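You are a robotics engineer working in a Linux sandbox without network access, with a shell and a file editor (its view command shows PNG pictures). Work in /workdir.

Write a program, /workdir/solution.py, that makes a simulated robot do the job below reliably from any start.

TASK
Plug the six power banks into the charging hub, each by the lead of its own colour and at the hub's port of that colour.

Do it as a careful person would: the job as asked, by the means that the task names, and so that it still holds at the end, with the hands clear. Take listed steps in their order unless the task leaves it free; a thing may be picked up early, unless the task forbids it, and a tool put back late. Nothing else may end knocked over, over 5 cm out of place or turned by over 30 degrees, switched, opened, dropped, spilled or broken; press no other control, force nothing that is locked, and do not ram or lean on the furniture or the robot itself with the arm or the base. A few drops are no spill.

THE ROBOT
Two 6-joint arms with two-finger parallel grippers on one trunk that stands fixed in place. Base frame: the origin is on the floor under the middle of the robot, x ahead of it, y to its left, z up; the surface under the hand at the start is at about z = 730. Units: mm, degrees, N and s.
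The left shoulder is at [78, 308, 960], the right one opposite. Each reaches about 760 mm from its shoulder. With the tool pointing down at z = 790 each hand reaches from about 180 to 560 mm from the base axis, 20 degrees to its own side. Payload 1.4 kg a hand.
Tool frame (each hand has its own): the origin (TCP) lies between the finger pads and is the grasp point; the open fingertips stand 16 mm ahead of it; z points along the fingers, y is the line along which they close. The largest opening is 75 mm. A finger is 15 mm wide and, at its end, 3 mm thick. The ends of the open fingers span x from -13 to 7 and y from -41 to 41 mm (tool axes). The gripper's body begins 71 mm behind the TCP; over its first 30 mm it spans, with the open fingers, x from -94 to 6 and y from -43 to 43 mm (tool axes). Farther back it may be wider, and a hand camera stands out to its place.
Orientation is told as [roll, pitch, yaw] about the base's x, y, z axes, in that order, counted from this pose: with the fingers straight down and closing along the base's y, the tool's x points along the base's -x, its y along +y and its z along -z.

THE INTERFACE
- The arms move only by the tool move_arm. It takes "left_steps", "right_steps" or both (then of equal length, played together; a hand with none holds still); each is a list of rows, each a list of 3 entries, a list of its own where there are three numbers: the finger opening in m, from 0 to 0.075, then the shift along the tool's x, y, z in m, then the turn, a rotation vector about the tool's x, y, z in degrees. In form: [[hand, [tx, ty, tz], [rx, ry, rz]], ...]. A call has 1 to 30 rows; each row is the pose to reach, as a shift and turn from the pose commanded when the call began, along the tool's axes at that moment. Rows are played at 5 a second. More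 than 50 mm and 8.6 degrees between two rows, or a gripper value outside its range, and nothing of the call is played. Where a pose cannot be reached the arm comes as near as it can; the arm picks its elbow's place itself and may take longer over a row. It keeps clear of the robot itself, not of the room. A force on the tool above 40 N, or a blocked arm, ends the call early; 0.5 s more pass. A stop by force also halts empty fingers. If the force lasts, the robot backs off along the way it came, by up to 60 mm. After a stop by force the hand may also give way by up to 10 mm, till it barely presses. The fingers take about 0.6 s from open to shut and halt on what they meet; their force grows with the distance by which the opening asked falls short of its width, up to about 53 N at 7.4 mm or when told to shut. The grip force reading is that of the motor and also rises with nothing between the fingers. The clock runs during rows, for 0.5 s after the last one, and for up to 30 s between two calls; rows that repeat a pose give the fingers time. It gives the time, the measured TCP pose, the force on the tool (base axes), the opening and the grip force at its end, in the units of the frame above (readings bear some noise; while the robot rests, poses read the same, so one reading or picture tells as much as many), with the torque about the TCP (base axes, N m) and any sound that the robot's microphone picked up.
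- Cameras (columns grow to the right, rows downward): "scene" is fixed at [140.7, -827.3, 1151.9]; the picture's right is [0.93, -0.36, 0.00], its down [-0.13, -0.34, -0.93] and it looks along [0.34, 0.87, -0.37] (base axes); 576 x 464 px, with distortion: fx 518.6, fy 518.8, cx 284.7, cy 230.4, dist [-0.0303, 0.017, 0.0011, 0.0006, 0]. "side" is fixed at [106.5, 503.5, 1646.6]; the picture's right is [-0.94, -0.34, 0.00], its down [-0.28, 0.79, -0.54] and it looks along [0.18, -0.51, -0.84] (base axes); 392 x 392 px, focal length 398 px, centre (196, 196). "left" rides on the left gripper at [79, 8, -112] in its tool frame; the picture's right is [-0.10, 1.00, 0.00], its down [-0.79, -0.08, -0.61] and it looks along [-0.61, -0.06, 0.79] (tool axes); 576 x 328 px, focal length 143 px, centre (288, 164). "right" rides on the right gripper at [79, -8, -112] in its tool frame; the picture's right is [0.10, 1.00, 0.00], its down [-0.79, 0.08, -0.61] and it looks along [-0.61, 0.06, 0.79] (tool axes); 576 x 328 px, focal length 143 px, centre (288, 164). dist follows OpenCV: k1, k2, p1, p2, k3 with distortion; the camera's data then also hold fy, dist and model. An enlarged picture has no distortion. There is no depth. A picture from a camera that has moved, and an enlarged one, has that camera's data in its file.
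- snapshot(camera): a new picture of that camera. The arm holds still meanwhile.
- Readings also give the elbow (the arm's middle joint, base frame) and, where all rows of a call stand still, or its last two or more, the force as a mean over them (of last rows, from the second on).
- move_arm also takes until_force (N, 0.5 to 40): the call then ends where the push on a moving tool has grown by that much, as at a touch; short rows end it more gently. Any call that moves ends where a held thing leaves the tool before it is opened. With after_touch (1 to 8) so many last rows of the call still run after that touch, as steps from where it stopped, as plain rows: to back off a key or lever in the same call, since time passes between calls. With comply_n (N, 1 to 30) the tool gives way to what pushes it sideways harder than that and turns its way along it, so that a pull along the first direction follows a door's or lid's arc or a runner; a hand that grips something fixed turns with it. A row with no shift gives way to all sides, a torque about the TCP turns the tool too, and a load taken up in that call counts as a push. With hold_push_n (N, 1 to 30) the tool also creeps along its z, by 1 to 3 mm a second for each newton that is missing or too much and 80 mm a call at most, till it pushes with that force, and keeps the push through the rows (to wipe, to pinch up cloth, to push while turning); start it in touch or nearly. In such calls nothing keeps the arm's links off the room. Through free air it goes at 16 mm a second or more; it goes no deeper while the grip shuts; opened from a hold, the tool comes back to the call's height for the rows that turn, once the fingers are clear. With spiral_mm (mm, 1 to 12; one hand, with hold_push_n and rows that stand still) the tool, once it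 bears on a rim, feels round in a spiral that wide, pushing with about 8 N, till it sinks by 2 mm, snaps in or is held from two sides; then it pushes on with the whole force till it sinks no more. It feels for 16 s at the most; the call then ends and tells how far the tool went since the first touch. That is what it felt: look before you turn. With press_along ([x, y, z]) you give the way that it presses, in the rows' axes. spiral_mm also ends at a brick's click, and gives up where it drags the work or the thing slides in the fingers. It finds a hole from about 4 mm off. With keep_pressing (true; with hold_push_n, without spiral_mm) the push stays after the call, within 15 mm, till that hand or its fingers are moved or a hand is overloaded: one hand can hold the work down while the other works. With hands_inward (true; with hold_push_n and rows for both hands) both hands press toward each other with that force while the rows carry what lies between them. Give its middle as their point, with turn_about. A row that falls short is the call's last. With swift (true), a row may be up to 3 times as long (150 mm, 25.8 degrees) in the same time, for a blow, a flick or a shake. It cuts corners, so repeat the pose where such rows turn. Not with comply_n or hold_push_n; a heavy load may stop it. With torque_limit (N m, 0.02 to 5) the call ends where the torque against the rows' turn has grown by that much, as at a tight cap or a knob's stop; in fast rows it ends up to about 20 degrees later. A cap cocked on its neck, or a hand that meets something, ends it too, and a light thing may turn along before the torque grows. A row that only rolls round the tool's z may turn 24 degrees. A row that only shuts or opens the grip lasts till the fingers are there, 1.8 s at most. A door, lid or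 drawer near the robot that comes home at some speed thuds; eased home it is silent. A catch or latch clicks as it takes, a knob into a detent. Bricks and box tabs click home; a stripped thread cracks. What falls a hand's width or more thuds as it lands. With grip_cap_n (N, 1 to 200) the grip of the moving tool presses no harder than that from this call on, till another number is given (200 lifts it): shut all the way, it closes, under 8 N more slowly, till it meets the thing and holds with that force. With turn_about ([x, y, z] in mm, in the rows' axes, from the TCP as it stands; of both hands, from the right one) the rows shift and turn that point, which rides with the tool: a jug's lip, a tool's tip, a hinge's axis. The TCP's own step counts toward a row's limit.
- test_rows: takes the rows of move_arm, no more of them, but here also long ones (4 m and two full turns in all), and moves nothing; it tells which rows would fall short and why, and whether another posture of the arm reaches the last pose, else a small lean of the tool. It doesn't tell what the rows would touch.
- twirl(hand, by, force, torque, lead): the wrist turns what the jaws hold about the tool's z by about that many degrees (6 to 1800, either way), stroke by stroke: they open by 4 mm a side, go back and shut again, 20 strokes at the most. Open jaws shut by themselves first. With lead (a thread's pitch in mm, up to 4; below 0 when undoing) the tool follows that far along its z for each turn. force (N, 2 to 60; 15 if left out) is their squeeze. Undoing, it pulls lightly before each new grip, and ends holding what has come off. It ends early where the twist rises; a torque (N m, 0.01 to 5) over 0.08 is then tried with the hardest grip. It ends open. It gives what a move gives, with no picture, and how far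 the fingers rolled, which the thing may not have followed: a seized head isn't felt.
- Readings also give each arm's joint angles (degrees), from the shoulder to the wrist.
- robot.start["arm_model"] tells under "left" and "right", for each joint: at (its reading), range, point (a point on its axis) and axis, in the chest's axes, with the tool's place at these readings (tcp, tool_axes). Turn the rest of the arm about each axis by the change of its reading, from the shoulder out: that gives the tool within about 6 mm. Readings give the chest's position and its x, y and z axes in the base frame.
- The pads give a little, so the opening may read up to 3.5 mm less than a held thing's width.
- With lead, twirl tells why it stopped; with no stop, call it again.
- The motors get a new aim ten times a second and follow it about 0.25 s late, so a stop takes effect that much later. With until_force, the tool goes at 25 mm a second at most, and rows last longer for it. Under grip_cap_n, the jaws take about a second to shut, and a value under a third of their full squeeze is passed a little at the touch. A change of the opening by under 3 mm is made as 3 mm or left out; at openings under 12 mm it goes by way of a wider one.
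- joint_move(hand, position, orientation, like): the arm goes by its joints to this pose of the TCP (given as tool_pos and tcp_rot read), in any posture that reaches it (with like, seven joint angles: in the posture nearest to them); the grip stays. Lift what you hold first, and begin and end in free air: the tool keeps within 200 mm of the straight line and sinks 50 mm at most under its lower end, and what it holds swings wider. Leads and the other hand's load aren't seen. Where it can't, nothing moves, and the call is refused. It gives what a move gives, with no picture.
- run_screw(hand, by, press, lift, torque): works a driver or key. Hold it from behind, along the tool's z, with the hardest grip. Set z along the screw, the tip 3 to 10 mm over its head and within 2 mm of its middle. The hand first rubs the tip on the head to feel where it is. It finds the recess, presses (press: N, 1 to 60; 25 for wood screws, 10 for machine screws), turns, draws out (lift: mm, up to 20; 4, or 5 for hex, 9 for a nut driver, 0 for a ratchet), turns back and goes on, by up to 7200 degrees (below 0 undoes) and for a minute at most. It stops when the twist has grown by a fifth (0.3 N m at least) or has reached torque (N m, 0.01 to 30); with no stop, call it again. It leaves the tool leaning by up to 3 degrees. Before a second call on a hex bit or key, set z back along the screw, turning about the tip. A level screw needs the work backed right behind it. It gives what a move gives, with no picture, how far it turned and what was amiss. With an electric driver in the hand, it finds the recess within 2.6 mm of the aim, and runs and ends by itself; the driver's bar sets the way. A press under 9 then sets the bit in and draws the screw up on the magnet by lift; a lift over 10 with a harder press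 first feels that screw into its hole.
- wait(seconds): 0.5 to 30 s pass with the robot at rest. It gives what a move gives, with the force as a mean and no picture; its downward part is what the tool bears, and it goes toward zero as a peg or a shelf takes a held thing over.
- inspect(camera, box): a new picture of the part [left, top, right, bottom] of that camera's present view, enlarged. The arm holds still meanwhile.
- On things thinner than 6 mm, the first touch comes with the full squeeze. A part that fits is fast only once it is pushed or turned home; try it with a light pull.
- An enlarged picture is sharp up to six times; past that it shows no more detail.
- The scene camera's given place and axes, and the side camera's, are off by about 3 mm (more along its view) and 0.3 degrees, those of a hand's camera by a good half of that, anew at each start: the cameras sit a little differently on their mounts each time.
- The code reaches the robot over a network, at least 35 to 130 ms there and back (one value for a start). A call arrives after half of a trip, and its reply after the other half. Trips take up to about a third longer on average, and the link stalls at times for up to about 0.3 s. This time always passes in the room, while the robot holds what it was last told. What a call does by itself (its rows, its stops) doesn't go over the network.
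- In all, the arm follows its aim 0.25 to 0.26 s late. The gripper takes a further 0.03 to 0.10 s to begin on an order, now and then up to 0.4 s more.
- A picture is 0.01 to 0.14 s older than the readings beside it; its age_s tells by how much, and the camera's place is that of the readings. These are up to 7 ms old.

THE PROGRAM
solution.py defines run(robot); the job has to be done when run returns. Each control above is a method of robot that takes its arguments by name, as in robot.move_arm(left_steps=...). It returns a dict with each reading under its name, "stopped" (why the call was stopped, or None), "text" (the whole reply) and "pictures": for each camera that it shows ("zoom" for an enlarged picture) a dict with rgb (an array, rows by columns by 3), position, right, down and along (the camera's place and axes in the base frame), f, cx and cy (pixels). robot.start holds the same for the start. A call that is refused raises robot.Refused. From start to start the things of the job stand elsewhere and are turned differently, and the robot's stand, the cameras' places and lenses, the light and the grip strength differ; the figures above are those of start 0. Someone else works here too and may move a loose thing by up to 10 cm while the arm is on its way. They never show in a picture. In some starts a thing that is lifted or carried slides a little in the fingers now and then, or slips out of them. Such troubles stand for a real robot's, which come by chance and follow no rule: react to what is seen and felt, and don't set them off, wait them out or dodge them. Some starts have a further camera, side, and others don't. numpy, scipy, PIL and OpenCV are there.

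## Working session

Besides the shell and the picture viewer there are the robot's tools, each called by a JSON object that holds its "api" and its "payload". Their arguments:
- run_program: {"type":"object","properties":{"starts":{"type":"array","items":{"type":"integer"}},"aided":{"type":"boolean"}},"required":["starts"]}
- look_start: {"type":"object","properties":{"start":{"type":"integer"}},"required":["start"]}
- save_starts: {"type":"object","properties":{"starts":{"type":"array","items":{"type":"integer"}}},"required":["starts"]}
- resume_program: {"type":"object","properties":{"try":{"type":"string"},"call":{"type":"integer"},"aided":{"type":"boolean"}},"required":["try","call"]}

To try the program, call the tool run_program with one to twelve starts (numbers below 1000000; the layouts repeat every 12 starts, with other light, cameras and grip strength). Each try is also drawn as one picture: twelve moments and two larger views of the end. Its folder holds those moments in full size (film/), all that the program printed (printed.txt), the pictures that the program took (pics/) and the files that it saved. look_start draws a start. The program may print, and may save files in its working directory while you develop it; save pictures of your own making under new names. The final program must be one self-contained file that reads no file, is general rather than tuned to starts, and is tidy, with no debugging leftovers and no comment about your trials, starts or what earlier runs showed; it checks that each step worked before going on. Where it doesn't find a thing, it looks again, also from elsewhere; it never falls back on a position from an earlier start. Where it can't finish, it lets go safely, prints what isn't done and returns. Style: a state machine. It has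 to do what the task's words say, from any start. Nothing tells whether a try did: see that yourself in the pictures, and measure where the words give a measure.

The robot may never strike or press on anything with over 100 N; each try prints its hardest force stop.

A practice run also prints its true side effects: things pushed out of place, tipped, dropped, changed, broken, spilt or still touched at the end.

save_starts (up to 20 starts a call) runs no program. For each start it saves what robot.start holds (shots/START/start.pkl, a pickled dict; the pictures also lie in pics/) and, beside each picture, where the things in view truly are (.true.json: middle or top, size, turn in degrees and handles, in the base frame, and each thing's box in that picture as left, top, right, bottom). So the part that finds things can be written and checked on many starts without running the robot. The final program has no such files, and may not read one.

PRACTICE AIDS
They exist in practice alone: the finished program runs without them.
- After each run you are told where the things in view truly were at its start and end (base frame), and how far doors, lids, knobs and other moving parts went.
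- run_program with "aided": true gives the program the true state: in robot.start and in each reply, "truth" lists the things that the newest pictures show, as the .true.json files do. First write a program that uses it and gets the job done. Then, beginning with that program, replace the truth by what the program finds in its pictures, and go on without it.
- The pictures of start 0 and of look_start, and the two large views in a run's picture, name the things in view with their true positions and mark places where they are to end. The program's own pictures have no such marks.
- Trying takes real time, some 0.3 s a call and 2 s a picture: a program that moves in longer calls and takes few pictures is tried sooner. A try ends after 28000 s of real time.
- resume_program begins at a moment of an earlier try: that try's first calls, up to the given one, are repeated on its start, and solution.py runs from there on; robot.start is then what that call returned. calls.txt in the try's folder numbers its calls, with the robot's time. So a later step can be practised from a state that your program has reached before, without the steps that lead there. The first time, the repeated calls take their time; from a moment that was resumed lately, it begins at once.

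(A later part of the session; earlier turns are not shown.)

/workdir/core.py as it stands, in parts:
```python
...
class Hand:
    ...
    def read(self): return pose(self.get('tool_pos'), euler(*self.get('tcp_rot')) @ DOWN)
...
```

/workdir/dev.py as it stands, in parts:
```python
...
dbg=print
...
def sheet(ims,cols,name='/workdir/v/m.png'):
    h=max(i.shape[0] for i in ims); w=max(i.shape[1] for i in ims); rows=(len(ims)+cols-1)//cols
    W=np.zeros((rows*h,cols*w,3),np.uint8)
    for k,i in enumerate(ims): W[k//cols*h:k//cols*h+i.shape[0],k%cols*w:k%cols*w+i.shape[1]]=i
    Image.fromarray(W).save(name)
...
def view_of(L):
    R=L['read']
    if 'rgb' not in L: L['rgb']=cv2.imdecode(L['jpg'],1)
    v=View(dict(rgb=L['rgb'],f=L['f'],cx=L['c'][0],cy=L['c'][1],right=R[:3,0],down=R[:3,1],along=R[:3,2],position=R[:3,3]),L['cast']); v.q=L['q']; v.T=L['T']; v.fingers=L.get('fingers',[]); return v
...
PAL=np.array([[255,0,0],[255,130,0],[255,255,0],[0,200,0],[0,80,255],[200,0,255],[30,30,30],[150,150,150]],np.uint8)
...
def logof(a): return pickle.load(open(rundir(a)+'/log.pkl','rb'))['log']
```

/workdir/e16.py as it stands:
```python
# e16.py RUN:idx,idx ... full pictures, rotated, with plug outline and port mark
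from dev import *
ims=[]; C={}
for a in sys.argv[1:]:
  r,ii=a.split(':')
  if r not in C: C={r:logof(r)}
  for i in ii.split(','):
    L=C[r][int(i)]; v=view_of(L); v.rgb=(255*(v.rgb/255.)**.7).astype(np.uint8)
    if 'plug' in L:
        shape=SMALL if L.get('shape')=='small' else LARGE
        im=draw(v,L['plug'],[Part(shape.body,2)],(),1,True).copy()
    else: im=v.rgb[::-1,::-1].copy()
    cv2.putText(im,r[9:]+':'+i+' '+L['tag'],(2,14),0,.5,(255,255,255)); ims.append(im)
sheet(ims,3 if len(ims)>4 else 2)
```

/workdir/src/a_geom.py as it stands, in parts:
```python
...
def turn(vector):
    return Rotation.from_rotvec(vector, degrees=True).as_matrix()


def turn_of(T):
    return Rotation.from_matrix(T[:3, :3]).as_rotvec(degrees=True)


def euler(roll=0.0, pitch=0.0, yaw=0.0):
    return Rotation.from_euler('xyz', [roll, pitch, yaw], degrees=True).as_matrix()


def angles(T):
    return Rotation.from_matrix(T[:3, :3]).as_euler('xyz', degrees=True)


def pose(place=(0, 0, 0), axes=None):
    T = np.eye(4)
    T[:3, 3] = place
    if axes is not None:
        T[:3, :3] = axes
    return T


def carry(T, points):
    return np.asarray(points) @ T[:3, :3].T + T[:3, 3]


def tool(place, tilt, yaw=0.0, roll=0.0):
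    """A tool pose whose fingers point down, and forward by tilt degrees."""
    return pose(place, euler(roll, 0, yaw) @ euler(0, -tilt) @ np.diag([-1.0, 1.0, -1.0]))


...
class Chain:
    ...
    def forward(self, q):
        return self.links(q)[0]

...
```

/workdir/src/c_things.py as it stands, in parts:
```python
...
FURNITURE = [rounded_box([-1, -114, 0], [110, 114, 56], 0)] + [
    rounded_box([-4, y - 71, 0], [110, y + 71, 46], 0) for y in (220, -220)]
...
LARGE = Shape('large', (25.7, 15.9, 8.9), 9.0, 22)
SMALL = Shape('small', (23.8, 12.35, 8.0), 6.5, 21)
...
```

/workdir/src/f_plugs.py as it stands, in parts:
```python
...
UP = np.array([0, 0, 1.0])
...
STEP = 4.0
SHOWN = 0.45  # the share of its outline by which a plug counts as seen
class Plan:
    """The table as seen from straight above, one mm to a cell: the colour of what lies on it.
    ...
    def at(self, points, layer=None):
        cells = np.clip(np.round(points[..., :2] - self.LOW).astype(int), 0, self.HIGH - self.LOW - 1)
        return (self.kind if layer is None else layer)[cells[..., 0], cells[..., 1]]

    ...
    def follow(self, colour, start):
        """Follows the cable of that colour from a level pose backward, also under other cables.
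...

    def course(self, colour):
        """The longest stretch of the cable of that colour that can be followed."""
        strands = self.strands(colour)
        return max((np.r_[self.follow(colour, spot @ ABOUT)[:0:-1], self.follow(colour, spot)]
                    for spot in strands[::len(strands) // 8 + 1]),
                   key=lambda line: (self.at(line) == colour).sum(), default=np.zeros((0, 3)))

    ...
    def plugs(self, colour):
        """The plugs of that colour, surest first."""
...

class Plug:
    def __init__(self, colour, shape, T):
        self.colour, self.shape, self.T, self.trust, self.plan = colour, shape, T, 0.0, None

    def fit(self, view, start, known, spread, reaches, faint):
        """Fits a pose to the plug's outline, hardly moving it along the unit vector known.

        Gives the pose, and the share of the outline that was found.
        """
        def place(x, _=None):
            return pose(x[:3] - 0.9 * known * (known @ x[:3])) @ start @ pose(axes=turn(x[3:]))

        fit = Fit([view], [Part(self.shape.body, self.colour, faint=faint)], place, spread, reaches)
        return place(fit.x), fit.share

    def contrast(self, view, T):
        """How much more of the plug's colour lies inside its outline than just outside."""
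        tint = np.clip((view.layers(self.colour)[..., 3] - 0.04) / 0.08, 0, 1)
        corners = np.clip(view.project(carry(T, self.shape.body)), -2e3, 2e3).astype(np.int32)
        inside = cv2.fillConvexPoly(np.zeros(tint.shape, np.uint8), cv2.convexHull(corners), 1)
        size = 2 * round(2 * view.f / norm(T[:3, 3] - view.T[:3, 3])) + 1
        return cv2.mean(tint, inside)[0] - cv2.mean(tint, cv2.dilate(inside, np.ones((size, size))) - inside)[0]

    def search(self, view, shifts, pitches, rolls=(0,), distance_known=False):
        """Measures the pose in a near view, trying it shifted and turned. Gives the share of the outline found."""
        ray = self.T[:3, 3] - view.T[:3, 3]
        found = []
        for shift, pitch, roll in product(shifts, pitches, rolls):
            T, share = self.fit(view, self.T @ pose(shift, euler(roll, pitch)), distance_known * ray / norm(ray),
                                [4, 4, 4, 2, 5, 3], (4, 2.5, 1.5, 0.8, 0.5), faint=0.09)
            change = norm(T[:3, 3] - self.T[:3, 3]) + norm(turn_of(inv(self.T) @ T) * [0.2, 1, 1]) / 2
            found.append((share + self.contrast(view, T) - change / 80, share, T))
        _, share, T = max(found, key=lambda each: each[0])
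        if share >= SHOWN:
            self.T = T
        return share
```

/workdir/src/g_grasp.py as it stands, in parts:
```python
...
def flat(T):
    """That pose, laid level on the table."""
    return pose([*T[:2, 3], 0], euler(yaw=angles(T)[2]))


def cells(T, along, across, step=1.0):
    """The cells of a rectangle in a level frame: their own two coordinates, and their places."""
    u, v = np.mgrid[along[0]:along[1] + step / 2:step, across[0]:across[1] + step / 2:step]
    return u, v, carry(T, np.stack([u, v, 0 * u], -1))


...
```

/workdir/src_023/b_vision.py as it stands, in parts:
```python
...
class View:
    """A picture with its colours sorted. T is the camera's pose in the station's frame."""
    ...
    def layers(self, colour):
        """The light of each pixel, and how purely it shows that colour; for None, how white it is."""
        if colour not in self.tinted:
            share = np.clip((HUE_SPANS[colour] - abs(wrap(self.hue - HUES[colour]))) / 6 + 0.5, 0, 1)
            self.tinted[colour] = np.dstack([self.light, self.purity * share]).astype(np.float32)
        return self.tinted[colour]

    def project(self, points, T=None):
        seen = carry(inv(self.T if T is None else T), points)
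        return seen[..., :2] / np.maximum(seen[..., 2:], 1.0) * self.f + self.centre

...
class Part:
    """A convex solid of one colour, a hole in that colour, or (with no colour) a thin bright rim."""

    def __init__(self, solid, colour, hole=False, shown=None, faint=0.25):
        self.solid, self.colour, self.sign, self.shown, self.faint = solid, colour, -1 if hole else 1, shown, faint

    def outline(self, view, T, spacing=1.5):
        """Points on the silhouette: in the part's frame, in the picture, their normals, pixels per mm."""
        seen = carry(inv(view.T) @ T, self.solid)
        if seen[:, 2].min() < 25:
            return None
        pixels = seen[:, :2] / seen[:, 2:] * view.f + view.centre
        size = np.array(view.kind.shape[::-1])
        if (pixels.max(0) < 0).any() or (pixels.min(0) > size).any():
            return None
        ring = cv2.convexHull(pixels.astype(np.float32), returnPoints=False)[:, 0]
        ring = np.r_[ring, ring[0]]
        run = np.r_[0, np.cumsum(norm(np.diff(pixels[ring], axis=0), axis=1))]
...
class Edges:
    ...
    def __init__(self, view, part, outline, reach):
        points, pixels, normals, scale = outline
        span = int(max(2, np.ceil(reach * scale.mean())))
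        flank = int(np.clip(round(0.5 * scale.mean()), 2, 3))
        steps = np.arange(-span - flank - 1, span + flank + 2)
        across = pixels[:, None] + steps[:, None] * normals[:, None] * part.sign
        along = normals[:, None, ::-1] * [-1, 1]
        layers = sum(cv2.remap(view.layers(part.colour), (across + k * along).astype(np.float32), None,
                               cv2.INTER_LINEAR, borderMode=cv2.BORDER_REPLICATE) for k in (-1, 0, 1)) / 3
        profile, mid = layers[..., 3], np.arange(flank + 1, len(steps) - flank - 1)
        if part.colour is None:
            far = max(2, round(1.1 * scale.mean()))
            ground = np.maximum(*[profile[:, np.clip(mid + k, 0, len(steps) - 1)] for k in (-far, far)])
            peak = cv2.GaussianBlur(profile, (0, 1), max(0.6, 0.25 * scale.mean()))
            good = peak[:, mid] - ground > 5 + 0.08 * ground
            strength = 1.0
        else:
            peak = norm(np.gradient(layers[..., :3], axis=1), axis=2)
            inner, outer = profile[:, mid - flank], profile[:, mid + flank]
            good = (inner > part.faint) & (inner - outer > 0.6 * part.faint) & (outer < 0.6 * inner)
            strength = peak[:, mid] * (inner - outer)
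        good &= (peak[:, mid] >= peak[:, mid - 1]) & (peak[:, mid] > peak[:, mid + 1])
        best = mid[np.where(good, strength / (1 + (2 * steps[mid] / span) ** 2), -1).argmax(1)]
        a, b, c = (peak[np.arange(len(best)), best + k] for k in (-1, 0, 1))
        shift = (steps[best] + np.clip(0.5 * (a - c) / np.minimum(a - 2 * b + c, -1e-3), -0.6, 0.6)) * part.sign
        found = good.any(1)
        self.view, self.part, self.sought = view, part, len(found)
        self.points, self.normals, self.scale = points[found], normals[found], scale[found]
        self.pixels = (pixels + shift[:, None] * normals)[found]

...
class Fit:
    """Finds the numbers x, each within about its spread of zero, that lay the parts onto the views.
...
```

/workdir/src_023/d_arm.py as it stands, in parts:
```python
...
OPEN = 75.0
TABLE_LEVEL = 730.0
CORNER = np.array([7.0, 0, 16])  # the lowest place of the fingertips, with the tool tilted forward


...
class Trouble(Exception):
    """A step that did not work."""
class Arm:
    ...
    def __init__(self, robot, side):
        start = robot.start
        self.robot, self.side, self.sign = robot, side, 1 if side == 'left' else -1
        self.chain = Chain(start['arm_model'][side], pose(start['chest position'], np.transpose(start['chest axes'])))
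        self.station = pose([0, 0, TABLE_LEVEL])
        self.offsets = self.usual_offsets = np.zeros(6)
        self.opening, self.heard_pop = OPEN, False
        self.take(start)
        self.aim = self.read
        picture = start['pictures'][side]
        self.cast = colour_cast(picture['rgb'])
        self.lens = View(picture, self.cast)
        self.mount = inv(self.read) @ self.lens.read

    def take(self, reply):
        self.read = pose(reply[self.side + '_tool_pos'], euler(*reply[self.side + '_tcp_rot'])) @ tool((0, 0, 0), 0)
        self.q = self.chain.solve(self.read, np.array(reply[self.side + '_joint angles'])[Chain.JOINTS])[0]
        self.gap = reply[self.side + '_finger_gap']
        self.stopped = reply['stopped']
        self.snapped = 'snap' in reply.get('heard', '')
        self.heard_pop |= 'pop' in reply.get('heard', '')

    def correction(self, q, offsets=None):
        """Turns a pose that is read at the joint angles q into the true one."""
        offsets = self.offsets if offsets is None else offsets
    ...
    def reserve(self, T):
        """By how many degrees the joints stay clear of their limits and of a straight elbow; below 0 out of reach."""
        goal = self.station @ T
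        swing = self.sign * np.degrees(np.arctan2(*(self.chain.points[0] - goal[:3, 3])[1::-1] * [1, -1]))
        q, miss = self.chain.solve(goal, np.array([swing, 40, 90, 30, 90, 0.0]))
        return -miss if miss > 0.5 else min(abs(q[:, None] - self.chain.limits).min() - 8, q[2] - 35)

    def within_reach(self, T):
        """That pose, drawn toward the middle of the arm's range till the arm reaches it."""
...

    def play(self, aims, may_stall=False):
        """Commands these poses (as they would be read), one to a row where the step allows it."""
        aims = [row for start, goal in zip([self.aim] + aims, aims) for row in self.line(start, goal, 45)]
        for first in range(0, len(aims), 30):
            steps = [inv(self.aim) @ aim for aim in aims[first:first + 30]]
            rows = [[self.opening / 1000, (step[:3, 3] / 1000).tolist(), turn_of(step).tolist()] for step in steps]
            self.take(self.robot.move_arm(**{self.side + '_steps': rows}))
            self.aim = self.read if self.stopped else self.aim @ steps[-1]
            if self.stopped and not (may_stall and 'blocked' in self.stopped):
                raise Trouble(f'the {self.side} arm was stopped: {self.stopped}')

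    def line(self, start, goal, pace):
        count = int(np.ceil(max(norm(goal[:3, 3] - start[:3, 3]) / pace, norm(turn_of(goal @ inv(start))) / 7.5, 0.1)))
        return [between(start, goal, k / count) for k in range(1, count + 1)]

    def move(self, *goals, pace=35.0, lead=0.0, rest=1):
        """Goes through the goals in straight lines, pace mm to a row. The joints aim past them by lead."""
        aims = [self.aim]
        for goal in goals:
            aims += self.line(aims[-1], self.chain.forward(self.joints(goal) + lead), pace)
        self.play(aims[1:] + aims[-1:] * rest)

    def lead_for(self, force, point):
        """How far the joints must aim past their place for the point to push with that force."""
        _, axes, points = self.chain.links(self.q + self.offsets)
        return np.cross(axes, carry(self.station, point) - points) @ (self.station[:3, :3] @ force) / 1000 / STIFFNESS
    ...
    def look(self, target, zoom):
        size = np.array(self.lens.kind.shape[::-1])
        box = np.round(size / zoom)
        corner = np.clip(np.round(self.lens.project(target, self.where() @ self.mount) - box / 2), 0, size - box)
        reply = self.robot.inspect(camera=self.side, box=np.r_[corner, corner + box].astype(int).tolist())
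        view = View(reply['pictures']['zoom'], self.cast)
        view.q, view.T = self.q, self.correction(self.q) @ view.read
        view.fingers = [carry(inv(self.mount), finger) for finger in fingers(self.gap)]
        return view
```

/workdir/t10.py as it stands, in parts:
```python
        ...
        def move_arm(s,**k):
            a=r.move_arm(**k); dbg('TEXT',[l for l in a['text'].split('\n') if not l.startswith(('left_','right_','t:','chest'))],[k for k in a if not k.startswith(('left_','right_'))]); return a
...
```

```bash
cd /workdir && python - <<'E'
import pickle,re,collections
R=pickle.load(open('runs/029_start6/reach.pkl','rb'))
T=collections.OrderedDict()
for y,yaw,tilt,z,t in R:
    m=re.search(r'short: row ([\d, ]+)\(row \d+: ([^;]*);',t)
    if m:
        rows=[int(a) for a in m[1].replace(',',' ').split()]; why=m[2]
        w='B' if 'body' in why else 'O' if 'other' in why else 'S' if 'itself' in why else 'J'+why[6] if why.startswith('joint') else '?'
        if w=='?': print(why)
        s='%d%s'%(430-10*rows[0],w)+('' if rows[-1]==30 else '-%d'%(430-10*rows[-1]))
    else: s='ok'
    T.setdefault((y,yaw),[]).append(s)
print('          tilt -15 (746,810)  0   10   30')
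for k,v in T.items(): print('%5d %4d '%k,' '.join('%9s'%a for a in v))
E
```

```text
          tilt -15 (746,810)  0   10   30
 -120  -90       420O      420O      420O      420O      420O      420O      420O      420O
 -120  -45       420O      420O      420O      420O      420O      420O      420O      420O
 -120    0      420J4      420O      420O      420O      420O      420O      420O      420O
 -120   45       420O      420O      420O      420O      420O      420O      420O      420O
 -120   90       420O      420O      420O      420O      420O      420O      420O      420O
    0  -90       420O      420O      420O      420O      420O      420O      280O      400O
    0  -45      420J4     420J4      420O      420O      420O      420O      330O      420O
    0    0      420J4     420J4      390O      400O      420O      420O      420O      420O
    0   45       190B      320O      370O      370O      410O      420O      420O      420O
    0   90      420J6     420J6     420J6     420J6     420J6     420J6      420O      420O
  100  -90       410O      410O      320O      380O      220B      310O      220B      220B
  100  -45       320O      330O      220B      300O      240B      290O      260B      250B
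  100    0       150B      170B      250B      160B      280B      170B      310B      290B
  100   45       190B      190B      230B      200B      260B      210B      280B      370O
  100   90      270J6     270J6     340J6     340J6     400J6     400J6     420J6     420J6
  200  -90       220B      220B      220B      220B      220B      220B      220B      220B
  200  -45       200B      190B      220B      200B      240B      210B      260B      250B
  200    0       150B      170B      250B      160B      280B      170B      310B      290B
  200   45       190B      190B      230B      200B      260B      210B      280B      260B
  200   90       220B      220B      220B      220B      220B      220B     360J6     360J6
  300  -90       220B      220B      220B      220B      220B      220B      220B      220B
  300  -45       200B      190B      220B      200B      240B      210B      260B      250B
  300    0       160B      190B      250B      220B      280B      220B      310B      290B
  300   45       190B      190B      230B      200B      250B      210B      280B      260B
  300   90       220B      220B      220B      220B      220B      220B      220B      220B
  400  -90       220B      220B      220B      220B      220B      220B     360J6     360J6
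  400  -45       200B      190B      210B      200B      210B      210B      230B      220B
  400    0       150B      170B      250B      160B      280B      170B      310B      290B
  400   45       180B      190B      230B      200B      260B      210B      280B      260B
  400   90       220B      220B      220B      220B      220B      220B      220B      220B
```

```bash
cd /workdir && rm -rf src_026 && cp -r src src_026 && python - <<'E'
import re
p='src/d_arm.py'; s=open(p).read()
s=s.replace("""TABLE_LEVEL = 730.0
""","""TABLE_LEVEL = 730.0
TRUNK_EDGE = np.array([160.0, 845.0])  # x and z of the upper front edge of the plate that the arms stand on
""")
s=s.replace("""        self.stopped = reply['stopped']
        self.snapped = 'snap' in reply.get('heard', '')
        self.heard_pop |= 'pop' in reply.get('heard', '')
""","""        self.stopped = reply['stopped']
        self.listen(reply)

    def listen(self, reply):
        self.sounds |= {sound for sound in ('snap', 'pop') if sound in reply.get('heard', '')}
""")
s=s.replace("self.opening, self.heard_pop = OPEN, False","self.opening, self.sounds = OPEN, set()")
s=s.replace("""        \"\"\"By how many degrees the joints stay clear of their limits and of a straight elbow; below 0 out of reach.\"\"\"
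""","""        \"\"\"How far the joints stay from their limits and the hand from the trunk; below 0 the pose is out of reach.\"\"\"
""")
s=s.replace("""        return -miss if miss > 0.5 else min(abs(q[:, None] - self.chain.limits).min() - 8, q[2] - 35)
""","""        q = q - self.usual_offsets
        bulges = carry(self.chain.forward(q), [self.mount[:3, 3], (0, 35, -85), (0, -35, -85), (0, 0, 0)])
        clear = norm(np.maximum(bulges[:, ::2] - TRUNK_EDGE, 0), axis=1).min() - 34
        return -miss if miss > 0.5 else min(abs(q[:, None] - self.chain.limits).min() - 8, q[2] - 35, clear)
""")
a=s.index("    def play(self"); b=s.index("    def line(self")
s=s[:a]+'''    def play(self, aims, may_stall=False):
        """Commands these poses (as they would be read), one to a row where the step allows it."""
        while aims:
            aims = [row for start, goal in zip([self.aim] + aims, aims) for row in self.line(start, goal, 45)]
            steps, aims = [inv(self.aim) @ aim for aim in aims[:30]], aims[30:]
            rows = [[self.opening / 1000, (step[:3, 3] / 1000).tolist(), turn_of(step).tolist()] for step in steps]
            reply = self.robot.move_arm(**{self.side + '_steps': rows})
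            self.take(reply)
            self.aim = self.read if self.stopped else self.aim @ steps[-1]
            if self.stopped and not (may_stall and 'blocked' in self.stopped):
                raise Trouble(f'the {self.side} arm was stopped: {self.stopped}')
            if 'out of reach' in reply['text']:
                dbg('   SHORT', [l for l in reply['text'].split('\\n') if 'out of reach' in l][0][50:], self.read[:3, 3], angles(self.read @ tool((0, 0, 0), 0)))  #D
                self.settle()

    def settle(self):
        """Commands the pose that the arm is at. A row that falls short leaves the commanded pose unknown."""
        self.aim = self.read
        goal = self.station @ self.within_reach(inv(self.station) @ self.read)
        self.take(self.robot.joint_move(hand=self.side, position=goal[:3, 3].tolist(), like=np.insert(self.q, 2, 0).tolist(),
                                        orientation=angles(goal @ tool((0, 0, 0), 0)).tolist()))
        self.aim = self.read if self.stopped else goal

'''+s[b:]
s=s.replace("""        view = View(reply['pictures']['zoom'], self.cast)
""","""        self.listen(reply)
        view = View(reply['pictures']['zoom'], self.cast)
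""")
open(p,'w').write(s)

p='src/f_plugs.py'; s=open(p).read()
s=s.replace('''    def course(self, colour):''','''    def covers(self, colour, line):
        """The steps of a cable's course at which another cable lies on it, each with that cable's colour."""
        found = {}
        for i, (a, b) in enumerate(zip(line, line[1:])):
            _, _, places = cells(pose(a, euler(yaw=np.degrees(np.arctan2(*(b - a)[1::-1])))), (0, STEP - 1), (-3, 3))
            for kinds in self.at(places):
                others = kinds[(kinds >= 0) & (kinds != colour)]
                if len(others) >= 3 and (kinds == colour).sum() <= 1:
                    found[i] = np.bincount(others).argmax()
        return found

    def course(self, colour):''')
open(p,'w').write(s)
E
cat > e24.py <<'E'
# e24.py RUN:idx,idx ... plans merged from these views; traces from every plug and the places where it lies under another cable
from dev import *
ims=[];C={}
for a in sys.argv[1:]:
    r,ii=a.split(':')
    if r not in C: C={r:logof(r)}
    plan=None; plugs=[]
    for i in ii.split(','):
        v=view_of(C[r][int(i)]); plan=Plan(v,FURNITURE,(),plan)
        plugs+=[p for c in range(6) for p in plan.plugs(c) if p.T[0,3]<-22 and all(norm(p.T[:3,3]-o.T[:3,3])>15 for o in plugs)]
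    im=cv2.resize(PAL[plan.kind][::-1,::-1][:330,60:760],None,fx=1.25,fy=1.25,interpolation=cv2.INTER_NEAREST).copy()
    P=lambda p:(int((399-p[1]-60)*1.25),int((-1-p[0])*1.25))
    t=time.time()
    for p in plugs:
        line=plan.follow(p.colour,flat(p.T))
        for q in line: cv2.circle(im,P(q),0,(0,0,0),-1)
        for i,c in plan.covers(p.colour,line).items(): cv2.circle(im,P(line[i]),9,PAL[c].tolist(),2)
    print(len(plugs),time.time()-t)
    cv2.putText(im,a,(2,400),0,.5,(255,255,255)); ims.append(im)
sheet(ims,2)
E
python e24.py 026_start3:69,71 026_start3:56 026_start6:115 026_start0:135 014_start8:5,6,11,12 014_start10:5,6,11,12
```

```text
7 0.3245866298675537
5 0.2723124027252197
3 0.11927175521850586
1 0.03459334373474121
12 0.575592041015625
12 0.5492894649505615
```

View /workdir/v/m.png

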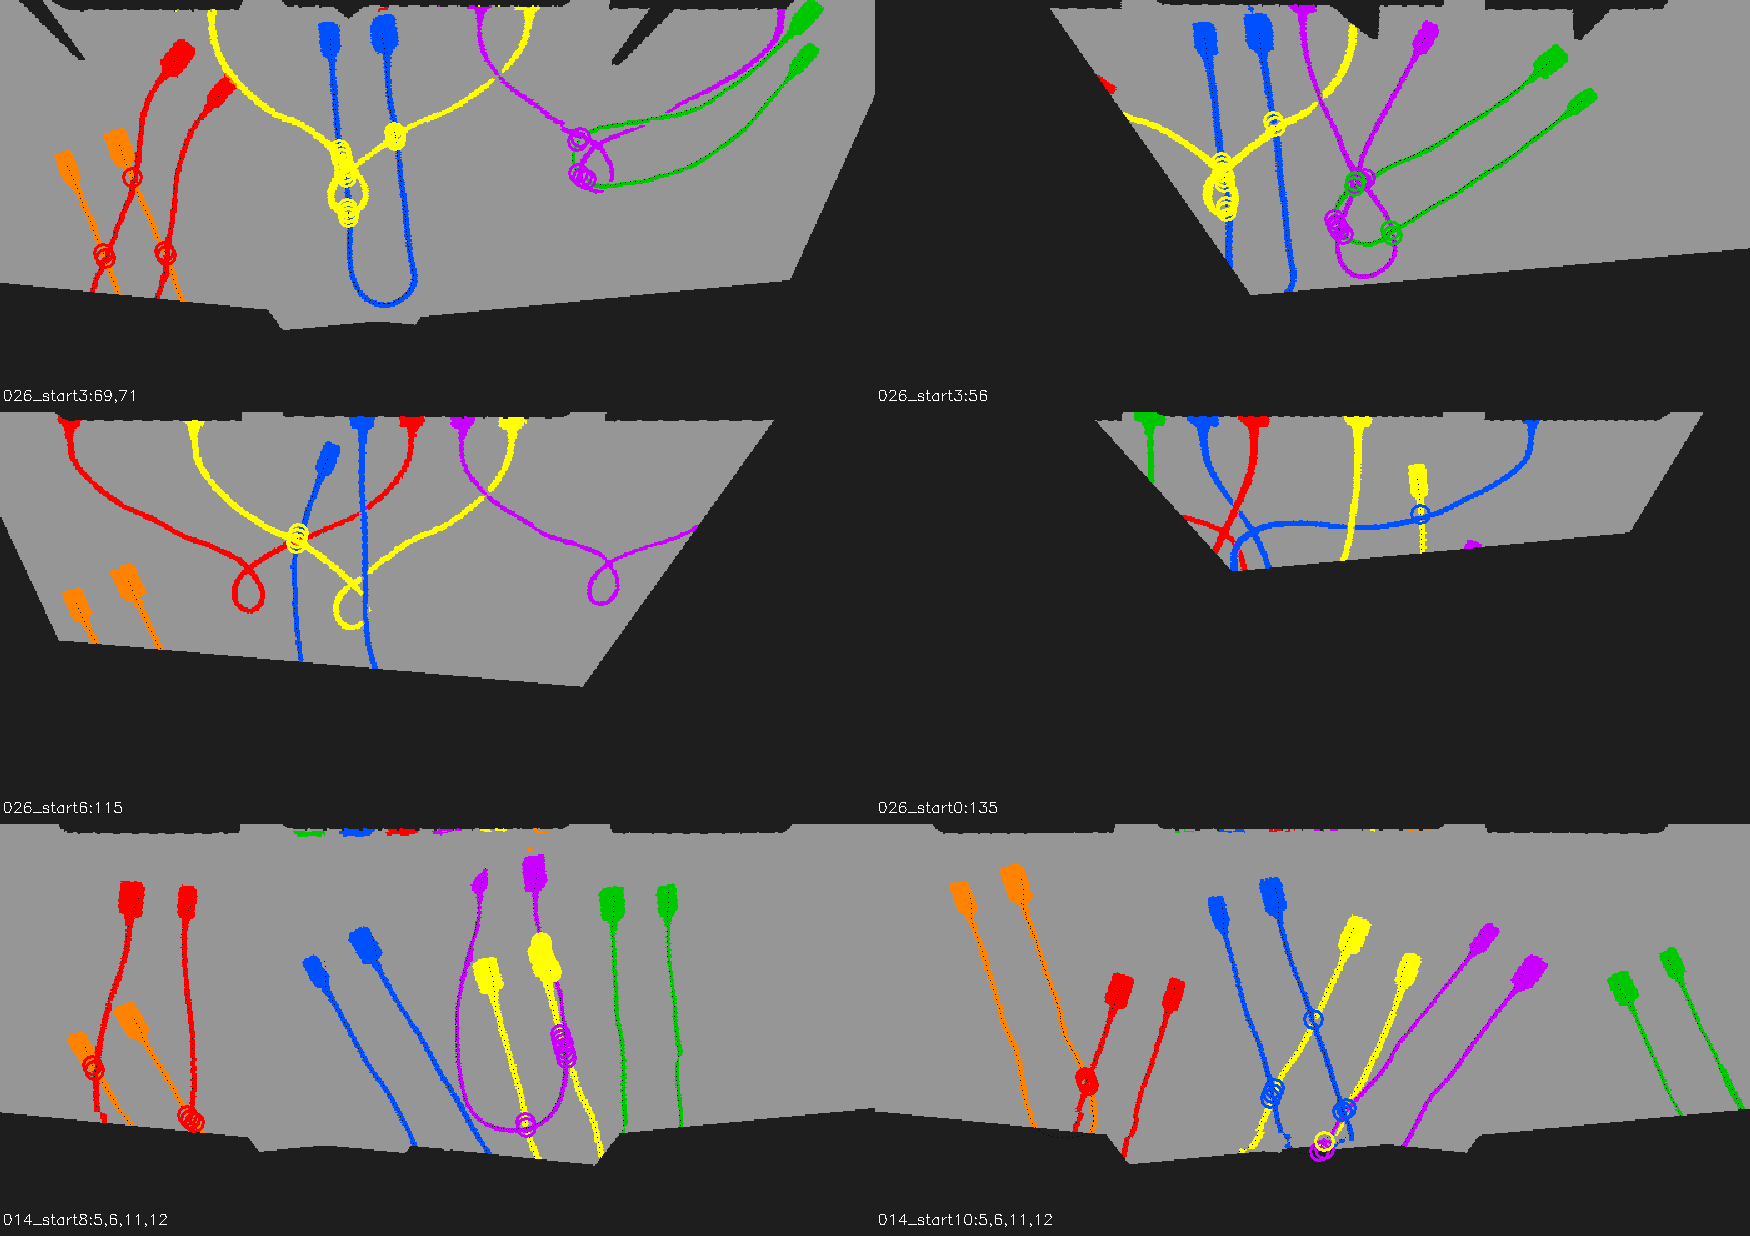

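```bash
cd /workdir && python - <<'E'
p='src/b_vision.py'; s=open(p).read()
s=s.replace('''    """A convex solid of one colour, a hole in that colour, or (with no colour) a thin bright rim."""

    def __init__(self, solid, colour, hole=False, shown=None, faint=0.25):
        self.solid, self.colour, self.sign, self.shown, self.faint = solid, colour, -1 if hole else 1, shown, faint
''','''    """A convex solid of one colour, a hole in that colour, or (with no colour) a thin bright rim.

    A buried part may have cables on it, so its edges against other colours don't count.
    """

    def __init__(self, solid, colour, hole=False, shown=None, faint=0.25, buried=False):
        self.solid, self.colour, self.sign = solid, colour, -1 if hole else 1
        self.shown, self.faint, self.buried = shown, faint, buried
''')
s=s.replace('''    def project(self, points, T=None):''','''    def foreign(self, colour):
        """Which pixels show another colour than that, or lie right beside such."""
        return cv2.dilate(((self.kind >= 0) & (self.kind != colour)).astype(np.uint8), np.ones((5, 5)))

    def project(self, points, T=None):''')
s=s.replace('''        good &= (peak[:, mid] >= peak[:, mid - 1])''','''        hidden = np.zeros(good.shape, bool)
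        if part.buried:
            hidden = cv2.remap(view.foreign(part.colour), across.astype(np.float32), None, cv2.INTER_NEAREST)[:, mid + 1] > 0
        good &= ~hidden & (peak[:, mid] >= peak[:, mid - 1])''')
s=s.replace("self.view, self.part, self.sought = view, part, len(found)","self.view, self.part, self.sought = view, part, len(found) - 0.7 * (hidden[:, span] & ~found).sum()")
open(p,'w').write(s)

p='src/f_plugs.py'; s=open(p).read()
a=s.index("class Plug:")
s=s[:a]+'''class Plug:
    def __init__(self, colour, shape, T, lying=True):
        self.colour, self.shape, self.T, self.lying, self.trust, self.plan = colour, shape, T, lying, 0.0, None

    def fit(self, view, start, known, spread, reaches, faint):
        """Fits a pose to the plug's outline, hardly moving it along the unit vector known.

        Gives the pose, and the share of the outline that was found.
        """
        def place(x, _=None):
            return pose(x[:3] - 0.9 * known * (known @ x[:3])) @ start @ pose(axes=turn(x[3:]))

        fit = Fit([view], [Part(self.shape.body, self.colour, faint=faint, buried=self.lying)], place, spread, reaches)
        return place(fit.x), fit.share

    def contrast(self, view, T):
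        """How much more of the plug's colour lies inside its outline than just outside."""
        tint = np.clip((view.layers(self.colour)[..., 3] - 0.04) / 0.08, 0, 1)
        corners = np.clip(view.project(carry(T, self.shape.body)), -2e3, 2e3).astype(np.int32)
        inside = cv2.fillConvexPoly(np.zeros(tint.shape, np.uint8), cv2.convexHull(corners), 1)
        size = 2 * round(2 * view.f / norm(T[:3, 3] - view.T[:3, 3])) + 1
        ring = cv2.dilate(inside, np.ones((size, size))) - inside
        shown = 1 - self.lying * view.foreign(self.colour)
        return cv2.mean(tint, inside * shown)[0] - cv2.mean(tint, ring * shown)[0]

    def search(self, view, shifts, pitches=(0,), rolls=(0,), freedom=1.0):
        """Measures the pose in a near view, trying it shifted and turned. Gives the share of the outline found.

        A lying plug's height, roll and pitch are as free as freedom says. A held plug keeps its distance.
        """
        ray = self.T[:3, 3] - view.T[:3, 3]
        known = (1 - freedom) * UP if self.lying else ray / norm(ray)
        found = []
        for shift, pitch, roll in product(shifts, pitches, rolls):
            T, share = self.fit(view, self.T @ pose(shift, euler(roll, pitch)), known, [4, 4, 4, 2 * freedom, 5 * freedom, 3],
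                                (4, 2.5, 1.5, 0.8, 0.5), faint=0.09)
            change = norm(T[:3, 3] - self.T[:3, 3]) + norm(turn_of(inv(self.T) @ T) * [0.2, 1, 1]) / 2
            found.append((share + self.contrast(view, T) - change / 80, share, T))
        _, share, T = max(found, key=lambda each: each[0])
        if share >= SHOWN:
            self.T = T
        return share
'''
open(p,'w').write(s)
E
cat > e25.py <<'E'
# regression of the lying fits: hover -> take sequences
from dev import *
import sys
from multiprocessing import Pool
def measure(plug,view,first):
    expected=plug.T
    if not first:
        share=plug.search(view,[(0,0,0),(-4,0,0),(4,0,0)],freedom=FREE)
        if share>=0.72: return share,'s'
        plug.T=expected
    share = plug.search(view, [(0, 0, 0), (0, 0, 3)], (0, 9)); w='f'
    if share < 0.72:
        plug.T = expected; w='r'
        share = plug.search(view, [(0, 0, 0), (0, 0, 3)], (0, 9), (-45, 0, 45, 90))
    return share,w
FREE=float(sys.argv[1])
def go(r):
    L=logof(r); out=[]; plug=None
    for i,l in enumerate(L):
        if 'plug' not in l: continue
        if l['tag']=='study': plug=Plug(l['colour'],LARGE if l['shape']=='large' else SMALL,l['plug']); out.append('\n%s:%d'%(r[2]+r[9:],i)); continue
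        if l['tag'] in('hover','take') and plug:
            s,w=measure(plug,view_of(l),l['tag']=='hover')
            out.append(' %s%.2f p%.0f/%.0f z%.0f'%(w,s,angles(plug.T)[1],angles(l['plug'])[1],plug.T[2,3])+(' R%.0f'%angles(plug.T)[0] if abs(angles(plug.T)[0])>10 else '')+(' D%.0f'%d if (d:=norm(plug.T[:3,3]-l['plug'][:3,3]))>2 else '')+' |')
    return ''.join(out)
with Pool(4) as P: T=''.join(P.map(go,sys.argv[2:]))
rows=[t for t in T.split('\n') if '|' in t]
print(len(rows)); print('\n'.join(t for t in rows if ' D' in t or ' r' in t or t.count(' f')>1))
E
nproc; time python e25.py 0.25 026_start0 026_start4 025_start0 025_start5
```

```text
2
72
60:64 f0.88 p0/0 z6 | s0.75 p-2/-3 z8 | s0.84 p-0/1 z6 | r0.70 p-3/18 z7 D7 | s0.83 p-1/40 z7 D12 | s0.88 p-0/39 z7 D13 |
60:136 f0.81 p1/2 z6 | r0.70 p1/23 z6 D4 | s0.78 p1/4 z7 D2 | r0.62 p0/19 z5 D3 | s0.78 p0/2 z7 |
60:147 r0.76 p-7/-7 z16 R-44 | f0.73 p-11/-10 z14 R-43 |
60:154 r0.74 p-7/-7 z16 R-45 | r0.67 p-8/-11 z15 R-44 |
60:161 r0.70 p-6/-6 z17 R-45 | r0.64 p-8/-10 z15 R-45 |
60:180 r0.64 p0/0 z5 | s0.86 p0/0 z5 |
60:207 r0.49 p1/0 z11 R-48 D6 | r0.88 p-0/-0 z7 | s0.90 p0/0 z7 |
60:236 r0.46 p-1/-0 z15 R-44 D12 |
60:241 r0.50 p3/14 z16 R-44 D6 | r0.47 p2/18 z18 R-43 D6 |
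60:247 r0.42 p-0/-0 z4 |
60:301 f0.73 p8/8 z11 | r0.29 p8/8 z11 |
60:338 r0.47 p-4/-0 z12 D9 |
64:79 f0.79 p-1/-1 z6 | r0.72 p0/0 z5 | r0.64 p2/2 z6 | r0.66 p2/2 z7 |
64:164 r0.81 p1/1 z12 R43 | s0.78 p1/2 z10 R43 |
64:171 r0.78 p0/0 z12 R43 | s0.78 p0/1 z11 R43 |
64:178 r0.80 p0/0 z11 R43 | s0.72 p0/1 z10 R43 |
64:185 r0.77 p1/1 z12 R43 | f0.76 p2/1 z11 R43 |
64:218 f0.91 p-1/-1 z7 | s0.89 p-0/2 z7 D3 |
64:230 r0.67 p8/8 z12 | r0.52 p10/11 z11 |
50:40 f0.90 p0/0 z6 | f0.73 p-5/-5 z7 |
50:76 r0.67 p-1/-1 z5 | s0.83 p-0/0 z5 |
50:194 f0.92 p-0/-0 z7 | s0.91 p-1/-0 z8 | s0.91 p-1/-1 z8 | s0.91 p-0/-0 z9 | r0.00 p-0/-0 z9 D298 | r0.00 p-0/-0 z9 D298 |
55:111 f0.80 p-3/-3 z6 | s0.75 p-1/0 z7 D2 |
55:122 f0.78 p-8/-8 z8 | f0.88 p2/2 z6 |
real	0m5.866s
user	0m10.409s
sys	0m0.767s
```

```bash
cd /workdir && python - <<'E'
from dev import *
L=logof('026_start4'); print([(i,l['side'][0],np.round(l['T'][1,3])) for i,l in enumerate(L) if l['tag']=='review' and l['f']>400 and i<295])
L=logof('026_start0'); print([(i,l['side'][0],np.round(l['T'][1,3])) for i,l in enumerate(L) if l['tag']=='review' and l['f']>400 and i<295])
E
python e16.py 026_start0:236,238,243,249,209,340 026_start4:84,233 026_start3:389,394,420
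```

```text
[(241, 'r', np.float64(-289.0)), (243, 'r', np.float64(-262.0)), (245, 'r', np.float64(-201.0)), (247, 'r', np.float64(-172.0)), (249, 'r', np.float64(-183.0)), (251, 'r', np.float64(-115.0)), (253, 'r', np.float64(-115.0)), (255, 'r', np.float64(-95.0)), (257, 'r', np.float64(-87.0)), (259, 'r', np.float64(-85.0)), (261, 'l', np.float64(183.0)), (263, 'l', np.float64(204.0)), (265, 'l', np.float64(253.0))]
[(269, 'r', np.float64(-290.0)), (271, 'r', np.float64(-262.0)), (273, 'r', np.float64(-203.0)), (275, 'r', np.float64(-114.0)), (277, 'r', np.float64(-86.0)), (279, 'r', np.float64(-28.0)), (281, 'r', np.float64(-8.0)), (283, 'r', np.float64(36.0)), (285, 'r', np.float64(41.0)), (287, 'l', np.float64(310.0))]
```

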